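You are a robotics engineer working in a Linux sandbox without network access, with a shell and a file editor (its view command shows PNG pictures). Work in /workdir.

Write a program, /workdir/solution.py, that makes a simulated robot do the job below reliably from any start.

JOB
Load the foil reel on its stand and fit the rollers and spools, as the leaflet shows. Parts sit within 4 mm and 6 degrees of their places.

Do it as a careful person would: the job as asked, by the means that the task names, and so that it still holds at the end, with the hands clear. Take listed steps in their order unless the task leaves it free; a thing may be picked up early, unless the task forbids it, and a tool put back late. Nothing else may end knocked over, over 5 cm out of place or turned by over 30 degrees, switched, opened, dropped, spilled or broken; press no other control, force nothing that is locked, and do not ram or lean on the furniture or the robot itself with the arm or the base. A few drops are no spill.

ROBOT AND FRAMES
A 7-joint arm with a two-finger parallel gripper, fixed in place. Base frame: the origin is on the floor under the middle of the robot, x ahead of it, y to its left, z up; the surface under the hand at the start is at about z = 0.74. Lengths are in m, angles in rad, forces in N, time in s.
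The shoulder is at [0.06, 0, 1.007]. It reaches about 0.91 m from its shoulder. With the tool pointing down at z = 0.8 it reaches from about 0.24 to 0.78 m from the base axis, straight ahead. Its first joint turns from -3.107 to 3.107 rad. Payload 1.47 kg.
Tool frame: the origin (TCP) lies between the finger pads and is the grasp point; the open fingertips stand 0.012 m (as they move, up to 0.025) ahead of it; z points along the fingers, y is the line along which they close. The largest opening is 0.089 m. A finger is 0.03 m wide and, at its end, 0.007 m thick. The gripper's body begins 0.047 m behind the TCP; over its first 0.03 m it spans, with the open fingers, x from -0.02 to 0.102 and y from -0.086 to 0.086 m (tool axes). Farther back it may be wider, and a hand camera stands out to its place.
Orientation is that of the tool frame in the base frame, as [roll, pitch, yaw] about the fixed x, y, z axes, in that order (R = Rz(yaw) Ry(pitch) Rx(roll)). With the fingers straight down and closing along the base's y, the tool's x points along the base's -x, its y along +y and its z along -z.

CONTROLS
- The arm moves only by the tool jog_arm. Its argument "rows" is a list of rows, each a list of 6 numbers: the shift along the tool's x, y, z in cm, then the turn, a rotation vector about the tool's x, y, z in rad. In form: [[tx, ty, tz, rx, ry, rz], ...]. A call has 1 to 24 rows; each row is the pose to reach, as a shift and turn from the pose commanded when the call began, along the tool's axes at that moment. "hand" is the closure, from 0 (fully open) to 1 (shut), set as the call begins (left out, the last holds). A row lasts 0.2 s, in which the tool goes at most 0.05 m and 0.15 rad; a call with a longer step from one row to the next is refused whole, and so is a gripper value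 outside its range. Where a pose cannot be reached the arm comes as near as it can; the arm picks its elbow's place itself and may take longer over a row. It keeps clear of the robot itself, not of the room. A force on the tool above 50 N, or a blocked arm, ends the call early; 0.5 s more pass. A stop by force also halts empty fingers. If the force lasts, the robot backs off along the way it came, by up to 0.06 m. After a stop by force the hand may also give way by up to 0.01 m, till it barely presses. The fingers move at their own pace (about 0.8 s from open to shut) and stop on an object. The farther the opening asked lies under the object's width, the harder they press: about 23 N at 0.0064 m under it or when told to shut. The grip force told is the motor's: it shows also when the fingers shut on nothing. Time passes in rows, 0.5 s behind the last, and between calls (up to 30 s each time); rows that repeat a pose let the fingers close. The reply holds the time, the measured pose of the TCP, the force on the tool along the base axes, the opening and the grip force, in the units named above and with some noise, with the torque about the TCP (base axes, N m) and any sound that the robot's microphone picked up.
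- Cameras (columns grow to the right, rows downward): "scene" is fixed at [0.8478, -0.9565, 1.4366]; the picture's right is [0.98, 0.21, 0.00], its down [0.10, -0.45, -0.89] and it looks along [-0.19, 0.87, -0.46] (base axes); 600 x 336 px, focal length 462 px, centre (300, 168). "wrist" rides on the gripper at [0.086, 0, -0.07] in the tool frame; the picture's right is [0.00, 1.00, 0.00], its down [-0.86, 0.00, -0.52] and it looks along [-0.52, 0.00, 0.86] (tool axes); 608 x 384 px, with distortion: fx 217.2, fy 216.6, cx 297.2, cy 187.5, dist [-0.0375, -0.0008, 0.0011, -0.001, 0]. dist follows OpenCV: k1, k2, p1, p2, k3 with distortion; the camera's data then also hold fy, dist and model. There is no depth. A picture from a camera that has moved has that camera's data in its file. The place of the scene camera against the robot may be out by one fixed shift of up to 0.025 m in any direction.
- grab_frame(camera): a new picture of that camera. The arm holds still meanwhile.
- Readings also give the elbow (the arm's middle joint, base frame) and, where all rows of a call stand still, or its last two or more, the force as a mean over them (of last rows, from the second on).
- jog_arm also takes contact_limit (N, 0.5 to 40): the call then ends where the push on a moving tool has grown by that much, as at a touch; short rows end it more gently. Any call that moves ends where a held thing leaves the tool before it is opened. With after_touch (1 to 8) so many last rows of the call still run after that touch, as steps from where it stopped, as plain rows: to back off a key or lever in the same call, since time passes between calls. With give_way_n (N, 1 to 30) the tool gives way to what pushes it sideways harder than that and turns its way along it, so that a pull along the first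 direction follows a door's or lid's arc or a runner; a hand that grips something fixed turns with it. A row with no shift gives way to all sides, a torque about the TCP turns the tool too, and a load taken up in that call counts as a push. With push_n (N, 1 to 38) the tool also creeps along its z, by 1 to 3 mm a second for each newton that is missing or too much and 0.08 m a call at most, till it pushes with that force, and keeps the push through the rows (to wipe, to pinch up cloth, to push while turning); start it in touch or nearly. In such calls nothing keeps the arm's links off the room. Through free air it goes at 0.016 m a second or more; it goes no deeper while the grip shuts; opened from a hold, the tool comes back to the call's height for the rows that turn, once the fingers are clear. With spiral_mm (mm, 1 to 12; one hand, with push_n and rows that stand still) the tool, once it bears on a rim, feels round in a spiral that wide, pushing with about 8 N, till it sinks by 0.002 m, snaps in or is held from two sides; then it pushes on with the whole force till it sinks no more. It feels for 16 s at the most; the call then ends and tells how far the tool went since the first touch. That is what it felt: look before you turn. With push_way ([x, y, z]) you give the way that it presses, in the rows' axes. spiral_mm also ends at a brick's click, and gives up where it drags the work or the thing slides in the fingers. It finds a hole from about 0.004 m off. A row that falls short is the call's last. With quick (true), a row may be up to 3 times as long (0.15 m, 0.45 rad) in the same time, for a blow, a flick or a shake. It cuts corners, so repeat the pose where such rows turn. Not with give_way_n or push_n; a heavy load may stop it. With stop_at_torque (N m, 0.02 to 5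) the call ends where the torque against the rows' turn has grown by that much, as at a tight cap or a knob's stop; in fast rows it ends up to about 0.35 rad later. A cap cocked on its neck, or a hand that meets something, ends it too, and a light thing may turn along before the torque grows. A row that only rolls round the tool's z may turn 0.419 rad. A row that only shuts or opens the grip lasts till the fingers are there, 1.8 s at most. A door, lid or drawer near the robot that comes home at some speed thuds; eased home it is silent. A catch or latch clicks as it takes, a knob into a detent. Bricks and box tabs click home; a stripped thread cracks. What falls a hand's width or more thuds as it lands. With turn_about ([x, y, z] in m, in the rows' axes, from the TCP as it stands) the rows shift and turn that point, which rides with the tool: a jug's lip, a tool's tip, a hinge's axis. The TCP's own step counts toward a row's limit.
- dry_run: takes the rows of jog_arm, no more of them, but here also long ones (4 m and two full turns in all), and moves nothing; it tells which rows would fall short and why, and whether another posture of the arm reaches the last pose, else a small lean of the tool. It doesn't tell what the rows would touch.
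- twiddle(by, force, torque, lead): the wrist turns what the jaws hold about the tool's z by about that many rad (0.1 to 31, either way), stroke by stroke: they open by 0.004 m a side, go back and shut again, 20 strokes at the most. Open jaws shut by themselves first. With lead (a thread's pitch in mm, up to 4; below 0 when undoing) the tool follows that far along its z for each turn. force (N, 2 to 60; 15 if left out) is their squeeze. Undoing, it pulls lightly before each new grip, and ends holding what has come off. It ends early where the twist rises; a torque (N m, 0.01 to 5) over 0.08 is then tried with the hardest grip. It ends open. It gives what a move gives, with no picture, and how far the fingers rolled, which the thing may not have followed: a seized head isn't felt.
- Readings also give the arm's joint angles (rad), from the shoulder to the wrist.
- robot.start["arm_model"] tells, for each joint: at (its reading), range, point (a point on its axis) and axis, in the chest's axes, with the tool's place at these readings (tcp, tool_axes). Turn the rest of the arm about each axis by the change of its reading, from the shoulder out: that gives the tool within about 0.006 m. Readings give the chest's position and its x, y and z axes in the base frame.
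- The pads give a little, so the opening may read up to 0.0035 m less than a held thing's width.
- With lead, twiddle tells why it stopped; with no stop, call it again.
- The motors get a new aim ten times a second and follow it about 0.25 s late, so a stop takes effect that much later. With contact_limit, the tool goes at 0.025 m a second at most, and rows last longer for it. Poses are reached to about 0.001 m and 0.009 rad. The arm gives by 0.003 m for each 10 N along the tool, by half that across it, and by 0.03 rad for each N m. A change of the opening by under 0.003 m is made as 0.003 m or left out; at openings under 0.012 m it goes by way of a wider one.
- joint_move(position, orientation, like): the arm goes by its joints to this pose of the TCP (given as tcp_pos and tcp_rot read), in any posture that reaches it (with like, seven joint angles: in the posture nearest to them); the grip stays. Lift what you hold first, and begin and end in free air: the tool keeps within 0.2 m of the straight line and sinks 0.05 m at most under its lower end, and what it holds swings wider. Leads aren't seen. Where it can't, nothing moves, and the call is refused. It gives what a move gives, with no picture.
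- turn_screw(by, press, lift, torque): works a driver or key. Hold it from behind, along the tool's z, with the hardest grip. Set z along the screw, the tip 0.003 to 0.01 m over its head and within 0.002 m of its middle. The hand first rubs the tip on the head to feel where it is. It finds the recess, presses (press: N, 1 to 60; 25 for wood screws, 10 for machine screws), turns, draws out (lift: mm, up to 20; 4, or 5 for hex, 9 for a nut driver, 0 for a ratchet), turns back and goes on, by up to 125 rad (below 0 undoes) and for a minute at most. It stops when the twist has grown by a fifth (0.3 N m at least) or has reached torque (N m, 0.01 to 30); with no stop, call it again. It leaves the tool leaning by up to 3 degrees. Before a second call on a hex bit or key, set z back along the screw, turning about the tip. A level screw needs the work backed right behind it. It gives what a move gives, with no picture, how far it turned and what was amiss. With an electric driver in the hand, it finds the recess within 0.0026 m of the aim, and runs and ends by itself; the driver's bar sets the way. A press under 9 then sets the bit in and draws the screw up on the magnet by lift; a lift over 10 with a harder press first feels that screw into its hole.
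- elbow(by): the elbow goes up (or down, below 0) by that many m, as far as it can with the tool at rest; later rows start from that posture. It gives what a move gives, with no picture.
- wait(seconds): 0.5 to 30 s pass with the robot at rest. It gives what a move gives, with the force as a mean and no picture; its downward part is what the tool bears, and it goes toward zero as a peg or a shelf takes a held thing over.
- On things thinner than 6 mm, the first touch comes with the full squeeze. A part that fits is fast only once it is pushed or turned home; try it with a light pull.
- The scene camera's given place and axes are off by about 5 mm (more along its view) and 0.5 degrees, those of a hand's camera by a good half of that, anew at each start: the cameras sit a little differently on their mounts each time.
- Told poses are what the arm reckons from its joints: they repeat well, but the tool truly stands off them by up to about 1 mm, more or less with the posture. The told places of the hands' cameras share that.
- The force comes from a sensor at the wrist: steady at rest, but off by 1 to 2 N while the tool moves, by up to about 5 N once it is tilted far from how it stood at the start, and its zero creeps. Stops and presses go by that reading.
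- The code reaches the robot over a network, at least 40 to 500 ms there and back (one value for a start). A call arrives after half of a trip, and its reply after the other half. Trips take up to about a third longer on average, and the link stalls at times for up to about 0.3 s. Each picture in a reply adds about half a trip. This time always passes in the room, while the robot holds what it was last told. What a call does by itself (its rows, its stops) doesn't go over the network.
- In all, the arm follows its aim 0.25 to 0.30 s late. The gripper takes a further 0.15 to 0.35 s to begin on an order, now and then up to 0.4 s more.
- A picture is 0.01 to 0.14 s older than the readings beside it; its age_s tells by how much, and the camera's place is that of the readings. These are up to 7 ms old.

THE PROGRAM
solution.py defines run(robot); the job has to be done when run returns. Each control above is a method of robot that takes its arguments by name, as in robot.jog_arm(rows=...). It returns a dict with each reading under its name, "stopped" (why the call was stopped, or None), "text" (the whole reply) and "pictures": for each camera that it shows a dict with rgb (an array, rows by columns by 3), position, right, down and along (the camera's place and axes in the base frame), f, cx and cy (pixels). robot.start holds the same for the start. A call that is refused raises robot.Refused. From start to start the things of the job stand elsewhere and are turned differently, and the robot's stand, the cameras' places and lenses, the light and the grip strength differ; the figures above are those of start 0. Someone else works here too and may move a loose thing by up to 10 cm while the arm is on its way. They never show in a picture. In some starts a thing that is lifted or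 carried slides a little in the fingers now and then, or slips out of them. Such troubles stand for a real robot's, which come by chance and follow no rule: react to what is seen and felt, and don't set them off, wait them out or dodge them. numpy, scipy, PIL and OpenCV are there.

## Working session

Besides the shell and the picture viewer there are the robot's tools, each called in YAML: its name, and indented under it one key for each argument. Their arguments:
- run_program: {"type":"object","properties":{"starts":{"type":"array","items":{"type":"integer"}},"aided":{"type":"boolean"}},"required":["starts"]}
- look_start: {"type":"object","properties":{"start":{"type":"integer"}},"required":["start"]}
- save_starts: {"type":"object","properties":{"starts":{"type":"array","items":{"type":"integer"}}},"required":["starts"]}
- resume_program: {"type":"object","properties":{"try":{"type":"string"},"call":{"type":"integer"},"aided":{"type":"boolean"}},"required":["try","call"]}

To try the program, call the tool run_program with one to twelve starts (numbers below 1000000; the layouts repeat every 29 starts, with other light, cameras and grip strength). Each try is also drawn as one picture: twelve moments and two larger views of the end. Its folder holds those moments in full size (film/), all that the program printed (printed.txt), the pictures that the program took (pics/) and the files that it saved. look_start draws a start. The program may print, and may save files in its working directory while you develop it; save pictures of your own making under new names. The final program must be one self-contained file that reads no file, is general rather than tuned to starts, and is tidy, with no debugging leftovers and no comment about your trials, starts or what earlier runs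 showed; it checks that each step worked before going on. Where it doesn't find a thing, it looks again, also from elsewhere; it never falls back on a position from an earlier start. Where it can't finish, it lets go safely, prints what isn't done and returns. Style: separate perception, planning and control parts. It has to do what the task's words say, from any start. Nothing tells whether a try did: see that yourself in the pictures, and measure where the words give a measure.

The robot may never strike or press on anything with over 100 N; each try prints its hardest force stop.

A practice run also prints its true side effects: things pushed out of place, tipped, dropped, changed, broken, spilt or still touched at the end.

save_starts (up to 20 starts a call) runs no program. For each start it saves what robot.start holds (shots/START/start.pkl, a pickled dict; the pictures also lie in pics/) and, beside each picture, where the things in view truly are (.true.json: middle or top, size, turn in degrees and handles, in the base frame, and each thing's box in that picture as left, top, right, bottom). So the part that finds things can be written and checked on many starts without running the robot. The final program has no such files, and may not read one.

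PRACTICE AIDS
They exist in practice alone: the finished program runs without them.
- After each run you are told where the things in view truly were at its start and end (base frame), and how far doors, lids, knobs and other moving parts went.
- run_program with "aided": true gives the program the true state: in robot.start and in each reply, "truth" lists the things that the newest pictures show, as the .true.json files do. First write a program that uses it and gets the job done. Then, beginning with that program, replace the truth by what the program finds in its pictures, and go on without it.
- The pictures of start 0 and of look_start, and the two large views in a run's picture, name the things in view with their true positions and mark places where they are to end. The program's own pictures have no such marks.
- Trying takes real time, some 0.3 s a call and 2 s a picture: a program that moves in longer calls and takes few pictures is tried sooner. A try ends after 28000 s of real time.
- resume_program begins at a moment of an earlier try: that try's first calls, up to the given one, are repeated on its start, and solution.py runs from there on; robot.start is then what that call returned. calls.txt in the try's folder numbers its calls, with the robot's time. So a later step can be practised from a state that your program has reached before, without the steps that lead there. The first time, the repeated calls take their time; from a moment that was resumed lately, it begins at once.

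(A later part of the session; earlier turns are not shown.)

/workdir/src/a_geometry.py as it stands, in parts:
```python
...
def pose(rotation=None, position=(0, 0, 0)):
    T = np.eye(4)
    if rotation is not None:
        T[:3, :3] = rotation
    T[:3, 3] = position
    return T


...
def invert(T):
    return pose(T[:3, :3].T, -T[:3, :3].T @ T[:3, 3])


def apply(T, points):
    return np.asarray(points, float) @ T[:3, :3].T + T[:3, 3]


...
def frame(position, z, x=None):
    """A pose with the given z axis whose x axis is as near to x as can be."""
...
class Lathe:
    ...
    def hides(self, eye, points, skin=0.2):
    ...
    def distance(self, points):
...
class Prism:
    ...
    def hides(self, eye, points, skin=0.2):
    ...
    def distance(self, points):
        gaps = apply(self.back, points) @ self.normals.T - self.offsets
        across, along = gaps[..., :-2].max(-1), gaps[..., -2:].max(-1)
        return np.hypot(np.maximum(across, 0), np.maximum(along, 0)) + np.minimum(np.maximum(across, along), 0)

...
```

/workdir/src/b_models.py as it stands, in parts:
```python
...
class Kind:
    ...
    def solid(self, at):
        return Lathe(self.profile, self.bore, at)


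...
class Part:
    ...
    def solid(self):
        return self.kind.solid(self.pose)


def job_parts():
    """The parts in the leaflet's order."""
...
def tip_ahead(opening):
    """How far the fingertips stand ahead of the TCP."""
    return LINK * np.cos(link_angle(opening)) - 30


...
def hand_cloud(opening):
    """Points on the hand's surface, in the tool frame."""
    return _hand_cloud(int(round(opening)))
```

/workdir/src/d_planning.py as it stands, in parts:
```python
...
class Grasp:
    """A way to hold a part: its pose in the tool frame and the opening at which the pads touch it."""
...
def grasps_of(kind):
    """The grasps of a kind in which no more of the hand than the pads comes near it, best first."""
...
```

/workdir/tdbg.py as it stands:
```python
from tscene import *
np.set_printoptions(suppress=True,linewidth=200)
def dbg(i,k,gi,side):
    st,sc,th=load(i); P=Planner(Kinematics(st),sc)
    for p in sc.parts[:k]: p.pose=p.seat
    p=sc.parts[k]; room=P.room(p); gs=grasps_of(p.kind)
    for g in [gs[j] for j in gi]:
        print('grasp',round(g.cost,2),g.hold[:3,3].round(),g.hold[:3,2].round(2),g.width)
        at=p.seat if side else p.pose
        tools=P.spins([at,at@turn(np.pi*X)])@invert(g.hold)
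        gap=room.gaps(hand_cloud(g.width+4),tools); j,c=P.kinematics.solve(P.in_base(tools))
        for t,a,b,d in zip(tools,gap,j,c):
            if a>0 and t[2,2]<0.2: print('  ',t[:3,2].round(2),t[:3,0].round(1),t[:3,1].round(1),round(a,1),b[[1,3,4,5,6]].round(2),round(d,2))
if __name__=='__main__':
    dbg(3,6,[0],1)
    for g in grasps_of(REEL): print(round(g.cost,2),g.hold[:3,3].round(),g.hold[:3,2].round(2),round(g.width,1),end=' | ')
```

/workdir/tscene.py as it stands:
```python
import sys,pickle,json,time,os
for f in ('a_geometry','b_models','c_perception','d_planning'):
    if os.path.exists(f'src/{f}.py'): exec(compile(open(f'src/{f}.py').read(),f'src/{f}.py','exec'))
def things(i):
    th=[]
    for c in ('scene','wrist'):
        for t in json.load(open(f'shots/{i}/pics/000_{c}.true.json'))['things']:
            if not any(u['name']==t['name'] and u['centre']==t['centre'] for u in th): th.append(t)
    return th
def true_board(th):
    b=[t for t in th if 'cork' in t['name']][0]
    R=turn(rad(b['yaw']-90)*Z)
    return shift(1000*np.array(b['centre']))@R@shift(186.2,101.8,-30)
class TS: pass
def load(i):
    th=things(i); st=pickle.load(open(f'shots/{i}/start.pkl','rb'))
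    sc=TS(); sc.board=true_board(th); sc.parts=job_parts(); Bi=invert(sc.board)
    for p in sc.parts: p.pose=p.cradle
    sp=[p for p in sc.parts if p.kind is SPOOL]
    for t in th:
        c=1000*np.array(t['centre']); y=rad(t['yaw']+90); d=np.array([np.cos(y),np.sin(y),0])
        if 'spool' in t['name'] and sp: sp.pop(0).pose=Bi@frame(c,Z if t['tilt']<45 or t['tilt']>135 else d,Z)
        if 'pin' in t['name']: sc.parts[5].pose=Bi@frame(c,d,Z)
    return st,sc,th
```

```bash
cd /workdir; export OMP_NUM_THREADS=1 OPENBLAS_NUM_THREADS=1
python - <<'E'
from tdbg import *
gs=grasps_of(ROLLER); k=[i for i,g in enumerate(gs) if abs(g.hold[2,2])>.99 or abs(g.hold[0,2])>.99]
k=[i for i in k if abs(gs[i].hold[0,2])>.99 and abs(gs[i].hold[0,3])<1 and gs[i].hold[2,3]>20][:1]
dbg(3,6,k,1)
gs=grasps_of(REEL)
k=[i for i,g in enumerate(gs) if 1.2<g.cost<1.25 and g.hold[2,3]>40 and g.hold[1,3]>0]
dbg(0,2,k,0); dbg(0,2,k,1)
E
```

```text
grasp 2.0 [ 0.  0. 21.] [-1.  0.  0.] 22
   [ 0.    0.5  -0.87] [-1.  0. -0.] [0.  0.9 0.5] 13.6 [ 0.1   2.77  0.04 -0.25 -1.59] 0.92
   [ 0.    0.64 -0.77] [-1.  0. -0.] [0.  0.8 0.6] 11.0 [ 0.21  2.85  0.02 -0.62 -1.57] 0.57
   [ 0.    0.77 -0.64] [-1.  0. -0.] [0.  0.6 0.8] 8.4 [ 0.41  2.87  0.02 -1.01 -1.57] 0.8
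   [ 0.    0.87 -0.5 ] [-1.  0. -0.] [0.  0.5 0.9] 4.9 [ 0.09  2.75 -3.13  0.74  1.57] inf
   [ 0.    0.87 -0.5 ] [ 1. -0. -0.] [-0.  -0.5 -0.9] 4.9 [ 0.08  2.75 -3.12  0.74 -1.58] inf
   [ 0.    0.77 -0.64] [ 1. -0. -0.] [-0.  -0.6 -0.8] 8.4 [ 0.4   2.87  0.02 -1.01  1.57] 0.78
   [ 0.    0.64 -0.77] [ 1. -0. -0.] [-0.  -0.8 -0.6] 11.0 [ 0.21  2.85  0.02 -0.61  1.57] 0.57
   [-0.    0.5  -0.87] [ 1. -0. -0.] [-0.  -0.9 -0.5] 13.6 [ 0.1   2.77  0.06 -0.24  1.54] 0.93
grasp 1.24 [28. 45. 41.] [-0.64  0.   -0.77] 29.703618484097266
   [-0.77  0.   -0.64] [-0.6  0.   0.8] [0. 1. 0.] 25.0 [ 0.57  1.86  0.96  1.16 -2.37] 0.05
   [-0.77  0.11 -0.63] [-0.6 -0.1  0.8] [0.  1.  0.2] 19.8 [ 0.53  1.96  1.09  1.06 -2.6 ] 0.06
   [-0.77  0.22 -0.6 ] [-0.6 -0.3  0.7] [0.  0.9 0.3] 7.3 [ 0.51  2.04  1.25  0.99 -2.86] 0.55
   [-0.77 -0.63  0.11] [-0.6  0.8 -0.1] [ 0.  -0.2 -1. ] 11.2 [ 1.85  0.42  1.33  2.53 -0.16] inf
   [-0.77 -0.64  0.  ] [-0.6  0.8 -0. ] [ 0. -0. -1.] 21.6 [2.37 0.42 1.93 2.54 0.37] inf
   [-0.77 -0.63 -0.11] [-0.6  0.8  0.1] [ 0.   0.2 -1. ] 25.0 [2.39 0.42 1.85 2.52 0.22] inf
   [-0.77 -0.6  -0.22] [-0.6  0.7  0.3] [ 0.   0.3 -0.9] 25.0 [ 2.21  0.42  1.53  2.51 -0.15] inf
   [-0.77 -0.56 -0.32] [-0.6  0.7  0.4] [ 0.   0.5 -0.9] 25.0 [ 1.58  0.42  0.96  2.29 -0.96] inf
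   [-0.77 -0.49 -0.41] [-0.6  0.6  0.5] [ 0.   0.6 -0.8] 25.0 [ 1.13  0.91  0.78  1.97 -1.38] 0.03
   [-0.77 -0.41 -0.49] [-0.6  0.5  0.6] [ 0.   0.8 -0.6] 25.0 [ 0.95  1.19  0.75  1.78 -1.59] 0.03
   [-0.77 -0.32 -0.56] [-0.6  0.4  0.7] [ 0.   0.9 -0.5] 25.0 [ 0.82  1.4   0.76  1.6  -1.77] 0.03
   [-0.77 -0.22 -0.6 ] [-0.6  0.3  0.7] [ 0.   0.9 -0.3] 25.0 [ 0.71  1.58  0.8   1.44 -1.96] 0.03
   [-0.77 -0.11 -0.63] [-0.6  0.1  0.8] [ 0.   1.  -0.2] 25.0 [ 0.63  1.73  0.87  1.29 -2.15] 0.04
   [ 0.77 -0.   -0.64] [ 0.6 -0.   0.8] [-0. -1.  0.] 25.0 [ 1.3   0.58 -0.73  1.75  2.15] 0.32
   [ 0.77 -0.11 -0.63] [0.6 0.1 0.8] [-0.  -1.   0.2] 13.0 [ 1.63  0.42 -0.81  2.16  1.75] inf
   [ 0.77 -0.22 -0.6 ] [0.6 0.3 0.7] [-0.  -0.9  0.3] 2.2 [ 1.07  3.11 -2.92  2.03 -0.84] inf
   [0.77 0.64 0.  ] [ 0.6 -0.8 -0. ] [ 0.  0. -1.] 8.1 [ 0.83  1.74 -1.56  1.58 -2.14] 0.12
   [ 0.77  0.63 -0.11] [ 0.6 -0.8  0.1] [-0.  -0.2 -1. ] 15.6 [ 0.78  1.73 -1.51  1.48 -2.33] 0.11
   [ 0.77  0.6  -0.22] [ 0.6 -0.7  0.3] [-0.  -0.3 -0.9] 20.6 [ 0.76  1.71 -1.44  1.39 -2.54] 0.1
   [ 0.77  0.56 -0.32] [ 0.6 -0.7  0.4] [-0.  -0.5 -0.9] 25.0 [ 0.75  1.65 -1.34  1.33 -2.75] 0.26
   [ 0.77  0.49 -0.41] [ 0.6 -0.6  0.5] [-0.  -0.6 -0.8] 25.0 [ 0.76  1.58 -1.24  1.3  -2.97] inf
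   [ 0.77  0.41 -0.49] [ 0.6 -0.5  0.6] [-0.  -0.8 -0.6] 25.0 [ 0.8   1.49 -1.12  1.3   3.08] inf
   [ 0.77  0.32 -0.56] [ 0.6 -0.4  0.7] [-0.  -0.9 -0.5] 25.0 [ 0.86  1.36 -1.    1.34  2.85] 0.5
   [ 0.77  0.22 -0.6 ] [ 0.6 -0.3  0.7] [-0.  -0.9 -0.3] 25.0 [ 0.94  1.2  -0.89  1.42  2.63] 0.05
   [ 0.77  0.11 -0.63] [ 0.6 -0.1  0.8] [-0.  -1.  -0.2] 25.0 [ 1.07  0.98 -0.8   1.54  2.41] 0.03
grasp 1.24 [-28.  45.  41.] [ 0.64 -0.   -0.77] 29.703618484097266
   [-0.77 -0.22 -0.6 ] [ 0.6 -0.3 -0.7] [ 0.  -0.9  0.3] 2.9 [1.09 1.02 0.8  1.56 1.33] 0.03
   [-0.77 -0.11 -0.63] [ 0.6 -0.1 -0.8] [ 0.  -1.   0.2] 6.7 [0.94 1.24 0.84 1.4  1.13] 0.04
   [-0.77 -0.   -0.64] [ 0.6 -0.  -0.8] [ 0. -1.  0.] 13.6 [0.83 1.42 0.92 1.26 0.94] 0.04
   [-0.77  0.11 -0.63] [ 0.6  0.1 -0.8] [ 0.  -1.  -0.2] 20.4 [0.73 1.58 1.02 1.14 0.72] 0.05
   [-0.77  0.22 -0.6 ] [ 0.6  0.3 -0.7] [ 0.  -0.9 -0.3] 25.0 [0.66 1.71 1.15 1.04 0.49] 0.07
   [-0.77  0.32 -0.56] [ 0.6  0.4 -0.7] [ 0.  -0.9 -0.5] 25.0 [0.6  1.82 1.31 0.99 0.24] 0.09
   [-0.77  0.41 -0.49] [ 0.6  0.5 -0.6] [ 0.  -0.8 -0.6] 25.0 [ 0.55  1.91  1.47  0.97 -0.03] 0.11
   [-0.77  0.49 -0.41] [ 0.6  0.6 -0.5] [ 0.  -0.6 -0.8] 25.0 [ 0.52  1.99  1.63  0.99 -0.29] 0.13
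   [-0.77  0.56 -0.32] [ 0.6  0.7 -0.4] [ 0.  -0.5 -0.9] 25.0 [ 0.51  2.06  1.77  1.06 -0.55] 0.16
   [-0.77  0.6  -0.22] [ 0.6  0.7 -0.3] [ 0.  -0.3 -0.9] 25.0 [ 0.52  2.11  1.87  1.15 -0.8 ] 0.18
   [-0.77  0.63 -0.11] [ 0.6  0.8 -0.1] [ 0.  -0.2 -1. ] 25.0 [ 0.55  2.15  1.94  1.28 -1.02] 0.19
   [-0.77  0.64 -0.  ] [ 0.6  0.8 -0. ] [ 0. -0. -1.] 24.4 [ 0.6   2.17  1.98  1.42 -1.23] 0.2
   [-0.77  0.63  0.11] [0.6 0.8 0.1] [ 0.   0.2 -1. ] 19.8 [ 0.67  2.16  1.99  1.56 -1.42] 0.2
   [ 0.77 -0.32 -0.56] [-0.6 -0.4 -0.7] [ 0.   0.9 -0.5] 3.5 [ 2.11  0.42 -1.19  2.66 -2.15] inf
   [ 0.77 -0.41 -0.49] [-0.6 -0.5 -0.6] [ 0.   0.8 -0.6] 10.4 [ 0.78  3.22 -2.27  0.9   2.99] inf
   [ 0.77 -0.49 -0.41] [-0.6 -0.6 -0.5] [ 0.   0.6 -0.8] 18.0 [-0.22  3.26 -3.24  0.61  1.61] inf
   [ 0.77 -0.56 -0.32] [-0.6 -0.7 -0.4] [ 0.   0.5 -0.9] 24.2 [-0.08  3.28 -3.22  0.55  1.54] inf
   [ 0.77 -0.6  -0.22] [-0.6 -0.7 -0.3] [ 0.   0.3 -0.9] 19.6 [-0.14  3.13 -3.09  0.11  1.52] inf
   [ 0.77 -0.63 -0.11] [-0.6 -0.8 -0.1] [ 0.   0.2 -1. ] 15.0 [ 0.01  2.92 -1.95 -0.1   0.01] inf
   [ 0.77 -0.64 -0.  ] [-0.6 -0.8 -0. ] [ 0.  0. -1.] 8.1 [ 0.19  2.51 -3.   -0.34  1.26] inf
grasp 1.24 [28. 45. 41.] [-0.64  0.   -0.77] 29.703618484097266
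   [-0.77  0.   -0.64] [-0.6  0.   0.8] [0. 1. 0.] 0.2 [ 1.08  0.86  0.65  1.8  -2.31] 0.02
   [-0.77  0.11 -0.63] [-0.6 -0.1  0.8] [0.  1.  0.2] 0.2 [ 0.96  1.11  0.72  1.63 -2.52] 0.03
   [-0.77  0.22 -0.6 ] [-0.6 -0.3  0.7] [0.  0.9 0.3] 0.2 [ 0.89  1.26  0.8   1.52 -2.73] 0.17
   [-0.77  0.32 -0.56] [-0.6 -0.4  0.7] [0.  0.9 0.5] 0.2 [ 0.86  1.37  0.91  1.45 -2.94] inf
   [-0.77  0.41 -0.49] [-0.6 -0.5  0.6] [0.  0.8 0.6] 0.3 [0.86 1.44 1.02 1.41 3.13] inf
   [-0.77  0.56 -0.32] [-0.6 -0.7  0.4] [0.  0.5 0.9] 0.2 [0.92 1.48 1.24 1.43 2.73] 0.21
   [-0.77 -0.63  0.11] [-0.6  0.8 -0.1] [ 0.  -0.2 -1. ] 0.2 [ 2.1   0.51 -1.99  3.25  2.4 ] inf
   [-0.77 -0.64  0.  ] [-0.6  0.8 -0. ] [ 0. -0. -1.] 0.2 [ 2.04  0.47 -1.85  3.28  2.43] inf
   [-0.77 -0.63 -0.11] [-0.6  0.8  0.1] [ 0.   0.2 -1. ] 0.2 [-0.12  3.05  3.13  0.06  1.77] inf
   [-0.77 -0.6  -0.22] [-0.6  0.7  0.3] [ 0.   0.3 -0.9] 0.2 [0.4  3.29 3.06 1.23 1.41] inf
   [-0.77 -0.56 -0.32] [-0.6  0.7  0.4] [ 0.   0.5 -0.9] 0.2 [0.37 3.31 3.05 1.34 1.26] inf
   [-0.77 -0.49 -0.41] [-0.6  0.6  0.5] [ 0.   0.6 -0.8] 0.2 [ 0.04  2.58  2.65 -0.32  1.92] inf
   [-0.77 -0.41 -0.49] [-0.6  0.5  0.6] [ 0.   0.8 -0.6] 0.3 [-0.19  2.82  2.81 -0.09  1.55] inf
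   [-0.77 -0.32 -0.56] [-0.6  0.4  0.7] [ 0.   0.9 -0.5] 0.2 [-0.32  3.2   3.21  0.37  1.28] inf
   [-0.77 -0.22 -0.6 ] [-0.6  0.3  0.7] [ 0.   0.9 -0.3] 0.1 [ 0.7   3.27 -2.66  1.56  1.39] inf
   [-0.77 -0.11 -0.63] [-0.6  0.1  0.8] [ 0.   1.  -0.2] 0.2 [ 1.54  0.42  0.68  2.2  -1.95] inf
grasp 1.24 [-28.  45.  41.] [ 0.64 -0.   -0.77] 29.703618484097266
   [-0.77 -0.49 -0.41] [ 0.6 -0.6 -0.5] [ 0.  -0.6  0.8] 0.2 [ 0.7   3.24 -2.63  1.62 -1.32] inf
   [-0.77 -0.41 -0.49] [ 0.6 -0.5 -0.6] [ 0.  -0.8  0.6] 0.2 [ 1.28  3.06 -2.47  0.48 -0.02] inf
   [-0.77 -0.32 -0.56] [ 0.6 -0.4 -0.7] [ 0.  -0.9  0.5] 0.2 [ 0.43  3.21  2.47  1.5  -2.52] inf
   [-0.77 -0.22 -0.6 ] [ 0.6 -0.3 -0.7] [ 0.  -0.9  0.3] 0.2 [ 0.86  3.17  2.81  2.05 -2.45] inf
   [-0.77 -0.11 -0.63] [ 0.6 -0.1 -0.8] [ 0.  -1.   0.2] 0.2 [ 0.66  3.14  3.19  2.06 -2.13] inf
   [-0.77 -0.   -0.64] [ 0.6 -0.  -0.8] [ 0. -1.  0.] 0.2 [2.49 0.42 1.62 2.53 2.26] inf
   [-0.77  0.11 -0.63] [ 0.6  0.1 -0.8] [ 0.  -1.  -0.2] 0.2 [1.75 0.42 0.88 2.1  1.16] inf
   [-0.77  0.22 -0.6 ] [ 0.6  0.3 -0.7] [ 0.  -0.9 -0.3] 0.2 [1.3  0.48 0.85 1.74 0.73] 0.67
   [-0.77  0.32 -0.56] [ 0.6  0.4 -0.7] [ 0.  -0.9 -0.5] 0.3 [1.06 0.92 0.93 1.56 0.44] 0.04
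   [-0.77  0.41 -0.49] [ 0.6  0.5 -0.6] [ 0.  -0.8 -0.6] 0.2 [0.96 1.12 1.03 1.48 0.21] 0.05
   [-0.77  0.49 -0.41] [ 0.6  0.6 -0.5] [ 0.  -0.6 -0.8] 0.1 [ 0.9   1.26  1.14  1.45 -0.01] 0.07
   [-0.77  0.56 -0.32] [ 0.6  0.7 -0.4] [ 0.  -0.5 -0.9] 0.2 [ 0.87  1.36  1.25  1.46 -0.23] 0.08
   [-0.77  0.6  -0.22] [ 0.6  0.7 -0.3] [ 0.  -0.3 -0.9] 0.2 [ 0.86  1.42  1.34  1.5  -0.44] 0.09
   [-0.77  0.63 -0.11] [ 0.6  0.8 -0.1] [ 0.  -0.2 -1. ] 0.2 [ 0.88  1.46  1.43  1.56 -0.64] 0.1
   [-0.77  0.64 -0.  ] [ 0.6  0.8 -0. ] [ 0. -0. -1.] 0.2 [ 0.91  1.47  1.49  1.65 -0.82] 0.11
   [-0.77  0.63  0.11] [0.6 0.8 0.1] [ 0.   0.2 -1. ] 0.2 [ 0.97  1.46  1.54  1.74 -0.99] 0.12
```

```bash
cd /workdir; export OMP_NUM_THREADS=1 OPENBLAS_NUM_THREADS=1
python - <<'E'
from tdbg import *
kind=REEL; seat=job_parts()[2].seat
shaft=STAND[3:7]
def G(skew,deep):
    a=rad(skew); camera=inner=1
    half_chord = PAD_HALF / np.cos(a) + deep * np.tan(a) / 2 if deep>=0 else None
    if half_chord>36: return None
    level = np.sqrt(kind.bore ** 2 - half_chord ** 2); width = kind.radius - level
    pointing = np.array([np.sin(a) * camera, 0, -np.cos(a)])
    tip = np.array([camera * (half_chord - PAD_HALF * np.cos(a)), level + width / 2, kind.half_length - deep - PAD_HALF * np.sin(a)])
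    tool = frame(tip - tip_ahead(width) * pointing, pointing, -camera * inner * np.cross(Y, pointing))
    return Grasp(invert(tool),width)
for skew in (30,35,40,45,50,55,60):
    s=f'{skew}: '
    for deep in (0,2,4,6,8,12):
        g=G(skew,deep)
        if g is None: continue
        r=[]
        for sp in (0,5):
            c=hand_cloud(g.width+sp); P=apply(seat@invert(g.hold),c); d=np.min([x.distance(P) for x in shaft],0); r.append(d.min())
        own=kind.solid(g.hold).distance(c).min()
        s+=f' d{deep} w{g.width:.0f} {r[0]:.1f}/{r[1]:.1f} at{(c[d.argmin()]-[0,(g.width+5)/2*np.sign(c[d.argmin()][1]),tip_ahead(g.width+5)]).round().astype(int).tolist()} o{own:.1f}|'
    print(s)
E
```

```text
Traceback (most recent call last):
  File "<stdin>", line 20, in <module>
ValueError: setting an array element with a sequence. The requested array has an inhomogeneous shape after 1 dimensions. The detected shape was (4,) + inhomogeneous part.
```

```bash
cd /workdir; export OMP_NUM_THREADS=1 OPENBLAS_NUM_THREADS=1
cat > treel.py <<'E'
from tdbg import *
kind=REEL; seat=job_parts()[2].seat
shaft=[s for s in STAND[3:7] if s.reach>3]
def G(skew,deep):
    a=rad(skew); camera=inner=1
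    half_chord = PAD_HALF / np.cos(a) + deep * np.tan(a) / 2 if deep>=0 else None
    if half_chord>36: return None
    level = np.sqrt(kind.bore ** 2 - half_chord ** 2); width = kind.radius - level
    pointing = np.array([np.sin(a) * camera, 0, -np.cos(a)])
    tip = np.array([camera * (half_chord - PAD_HALF * np.cos(a)), level + width / 2, kind.half_length - deep - PAD_HALF * np.sin(a)])
    tool = frame(tip - tip_ahead(width) * pointing, pointing, -camera * inner * np.cross(Y, pointing))
    return Grasp(invert(tool),width)
for skew in (30,35,40,45,50,55,60):
    s=f'{skew}: '
    for deep in (0,2,4,6,8,12):
        g=G(skew,deep)
        if g is None: continue
        r=[]
        for sp in (0,5):
            c=hand_cloud(g.width+sp); P=apply(seat@invert(g.hold),c); d=np.min([x.distance(P) for x in shaft],0); r.append(d.min())
        own=kind.solid(g.hold).distance(c).min()
        s+=f' d{deep} w{g.width:.0f} {r[0]:.1f}/{r[1]:.1f} at{(c[d.argmin()]-[0,(g.width+5)/2*np.sign(c[d.argmin()][1]),tip_ahead(g.width+5)]).round().astype(int).tolist()} o{own:.1f}|'
    print(s)
E
python treel.py
```

```text
30:  d0 w26 2.1/0.7 at[13, 26, -49] o2.2| d2 w26 1.0/0.1 at[13, 26, -49] o2.0| d4 w27 0.3/-0.7 at[13, 26, -49] o2.2| d6 w27 -0.4/-1.3 at[13, 26, -49] o2.2| d8 w27 -1.0/-1.8 at[13, 26, -49] o2.0| d12 w28 -2.3/-3.3 at[13, 26, -49] o2.1|
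35:  d0 w27 3.7/2.7 at[13, 26, -49] o2.4| d2 w27 3.0/1.9 at[13, 26, -49] o2.2| d4 w28 2.0/1.1 at[13, 26, -49] o2.2| d6 w28 1.3/0.3 at[13, 26, -49] o2.0| d8 w28 0.6/-0.4 at[13, 26, -49] o2.0| d12 w29 -1.1/-2.1 at[13, 26, -49] o1.7|
40:  d0 w27 5.3/4.1 at[13, 22, -46] o1.8| d2 w28 4.2/3.0 at[13, 22, -46] o2.0| d4 w29 3.1/1.9 at[13, 22, -46] o2.3| d6 w29 2.2/1.0 at[13, 22, -46] o2.0| d8 w30 1.1/-0.1 at[13, 22, -46] o1.9| d12 w31 -0.9/-2.2 at[13, 22, -46] o2.0|
45:  d0 w28 5.8/4.6 at[13, 22, -46] o2.0| d2 w29 4.5/3.3 at[13, 22, -46] o1.9| d4 w30 3.2/2.1 at[13, 22, -46] o1.8| d6 w31 1.8/0.8 at[13, 22, -46] o1.7| d8 w32 0.5/-0.5 at[13, 22, -46] o2.2| d12 w33 -2.0/-2.8 at[13, 22, -46] o1.7|
50:  d0 w30 5.2/3.0 at[0, 14, -17] o1.8| d2 w31 3.7/2.0 at[-6, 15, -14] o1.7| d4 w32 2.1/0.8 at[13, 19, -42] o2.0| d6 w33 0.6/-0.8 at[13, 19, -42] o1.9| d8 w34 -1.0/-2.4 at[13, 18, -42] o1.7| d12 w37 -4.7/-6.0 at[13, 18, -42] o1.6|
55:  d0 w32 3.3/0.8 at[0, 14, -21] o1.8| d2 w34 1.2/-0.9 at[3, 15, -25] o2.0| d4 w35 -0.8/-2.2 at[0, 14, -24] o1.7| d6 w37 -3.1/-4.1 at[3, 14, -28] o1.7| d8 w39 -5.4/-6.3 at[13, 15, -39] o1.6| d12 w45 -9.6/-9.2 at[-9, 12, -25] o-0.3|
60:  d0 w37 -1.3/-3.8 at[-9, 15, -21] o2.0| d2 w39 -3.6/-6.0 at[-6, 14, -24] o1.7| d4 w42 -6.7/-9.0 at[-9, 15, -25] o1.0| d6 w46 -9.5/-9.3 at[14, 11, -40] o-1.2|
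```

```bash
cd /workdir; export OMP_NUM_THREADS=1 OPENBLAS_NUM_THREADS=1
cat > tcol.py <<'E'
from tscene import *
np.set_printoptions(suppress=True,linewidth=220,precision=2)
def cam(p):
    u,_,vt=np.linalg.svd(np.column_stack([p['right'],p['down'],p['along']])); return pose(u@vt,np.array(p['position'])*1000)
def proj(p,P):
    Pc=apply(invert(cam(p)),P); x,y=Pc[:,0]/Pc[:,2],Pc[:,1]/Pc[:,2]; r2=x*x+y*y; d=p.get('dist',[0]*5); g=1+d[0]*r2+d[1]*r2*r2
    return np.column_stack([p['f']*x*g+p['cx']-.5,p['f']*y*g+p['cy']-.5])
rng=np.random.default_rng(0)
R={}
for i in list(range(34))+[58,59]:
    st,sc,th=load(i); p=st['pictures']['wrist']; im=p['rgb'].astype(float); eye=apply(invert(sc.board),np.array(p['position'])*1000)
    allsol=[q.solid() for q in sc.parts if q.pose is not None]+STAND
    def samp(P,own=None):
        ok=np.ones(len(P),bool)
        for s in allsol:
            if s is not own: ok&=~s.hides(eye,P)
        uv=proj(p,apply(sc.board,P[ok])); ok=(uv[:,0]>3)&(uv[:,0]<604)&(uv[:,1]>3)&(uv[:,1]<222)|((abs(uv[:,0]-297)<65)&(uv[:,1]>3)&(uv[:,1]<330))
        uv=uv[ok].round().astype(int); return im[uv[:,1],uv[:,0]]
    b=samp(np.column_stack([rng.uniform(-420,420,900),rng.uniform(-160,160,900),np.zeros(900)])); B=np.median(b,0)
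    R.setdefault('board_abs',[]).append(B)
    def add(n,c):
        if len(c)>5: R.setdefault(n,[]).append(np.median(c,0)/B)
    c=samp(np.column_stack([rng.uniform(-100,85,300),rng.uniform(10,120,300),np.full(300,12.5)]))
    if len(c)>5: R.setdefault('plate_abs',[]).append(np.median(c,0))
    add('plate',c)
    add('table',samp(np.column_stack([rng.uniform(-400,400,300),rng.uniform(185,215,300),np.full(300,-12)])))
    k=0
    for q in sc.parts:
        if q.pose is None: continue
        own=allsol[k]; k+=1
        zs={PIN:(-22,-15),ROLLER:(-40,40),CONE:(-8,20),REEL:(-40,40),SPOOL:(-8,12)}.get(q.kind,(-2,2))
        P=apply(q.pose,np.column_stack([rng.normal(0,1.5,30),rng.normal(0,1.5,30),rng.uniform(*zs,30)]))
        if q.kind in(CORK,COLLAR): P=P+Z*q.kind.radius*.7
        add(q.kind.name,samp(P,own))
for n,v in R.items():
    v=np.array(v); f=np.column_stack([np.log(v[:,1]),np.log(v[:,0]/v[:,1]),np.log(v[:,2]/v[:,1])])
    print(n,len(v),'med',np.median(v,0),'| logG',np.percentile(f[:,0],[5,50,95]),'r/g',np.percentile(f[:,1],[5,50,95]),'b/g',np.percentile(f[:,2],[5,50,95]))
print(np.array(R['board_abs']).astype(int).tolist())
E
python tcol.py
```

```text
board_abs 36 med [135.5 129.5  97.5] | logG [4.66 4.86 5.04] r/g [0.   0.07 0.12] b/g [-0.33 -0.25 -0.2 ]
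plate_abs 36 med [59.  84.  87.5] | logG [4.18 4.43 4.68] r/g [-0.43 -0.37 -0.29] b/g [-0.03  0.05  0.09]
plate 36 med [0.44 0.68 0.91] | logG [-0.6  -0.39 -0.26] r/g [-0.46 -0.44 -0.41] b/g [0.27 0.29 0.3 ]
table 36 med [0.83 0.71 0.6 ] | logG [-0.42 -0.35 -0.21] r/g [0.12 0.16 0.18] b/g [-0.22 -0.18 -0.12]
cork brake disc 28 med [0.99 0.74 0.55] | logG [-0.98 -0.3  -0.01] r/g [0.24 0.29 0.38] b/g [-0.68 -0.32 -0.27]
core cone 40 med [1.22 0.54 0.59] | logG [-1.52 -0.61 -0.36] r/g [0.65 0.81 1.16] b/g [-0.16  0.09  0.13]
foil reel 26 med [0.94 1.08 1.28] | logG [-0.66  0.07  0.42] r/g [-0.38 -0.12  0.02] b/g [0.06 0.18 0.23]
guide roller 45 med [0.4  0.44 0.54] | logG [-1.18 -0.83 -0.26] r/g [-0.2  -0.09 -0.06] b/g [0.16 0.21 0.25]
lock pin 16 med [1.23 1.08 0.45] | logG [-0.72  0.07  0.2 ] r/g [0.06 0.13 0.16] b/g [-1.17 -0.88  0.01]
edge spool 34 med [1.11 1.15 1.27] | logG [-0.16  0.14  0.43] r/g [-0.07 -0.04 -0.02] b/g [0.07 0.11 0.14]
brass collar 18 med [0.64 0.52 0.16] | logG [-0.82 -0.65 -0.36] r/g [0.14 0.19 0.26] b/g [-1.46 -1.11 -0.65]
[[116, 109, 84], [163, 163, 128], [107, 99, 81], [146, 142, 112], [129, 118, 92], [197, 170, 126], [142, 134, 108], [120, 111, 88], [137, 132, 103], [122, 114, 88], [144, 133, 98], [145, 129, 97], [155, 144, 112], [132, 117, 90], [120, 119, 95], [119, 112, 83], [115, 115, 93], [116, 107, 83], [117, 111, 88], [143, 134, 107], [154, 137, 98], [164, 151, 126], [120, 110, 86], [120, 112, 83], [135, 134, 107], [155, 147, 115], [157, 141, 102], [135, 122, 96], [139, 130, 103], [136, 119, 86], [129, 119, 91], [110, 101, 78], [153, 146, 112], [140, 130, 102], [135, 135, 112], [151, 144, 114]]
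```

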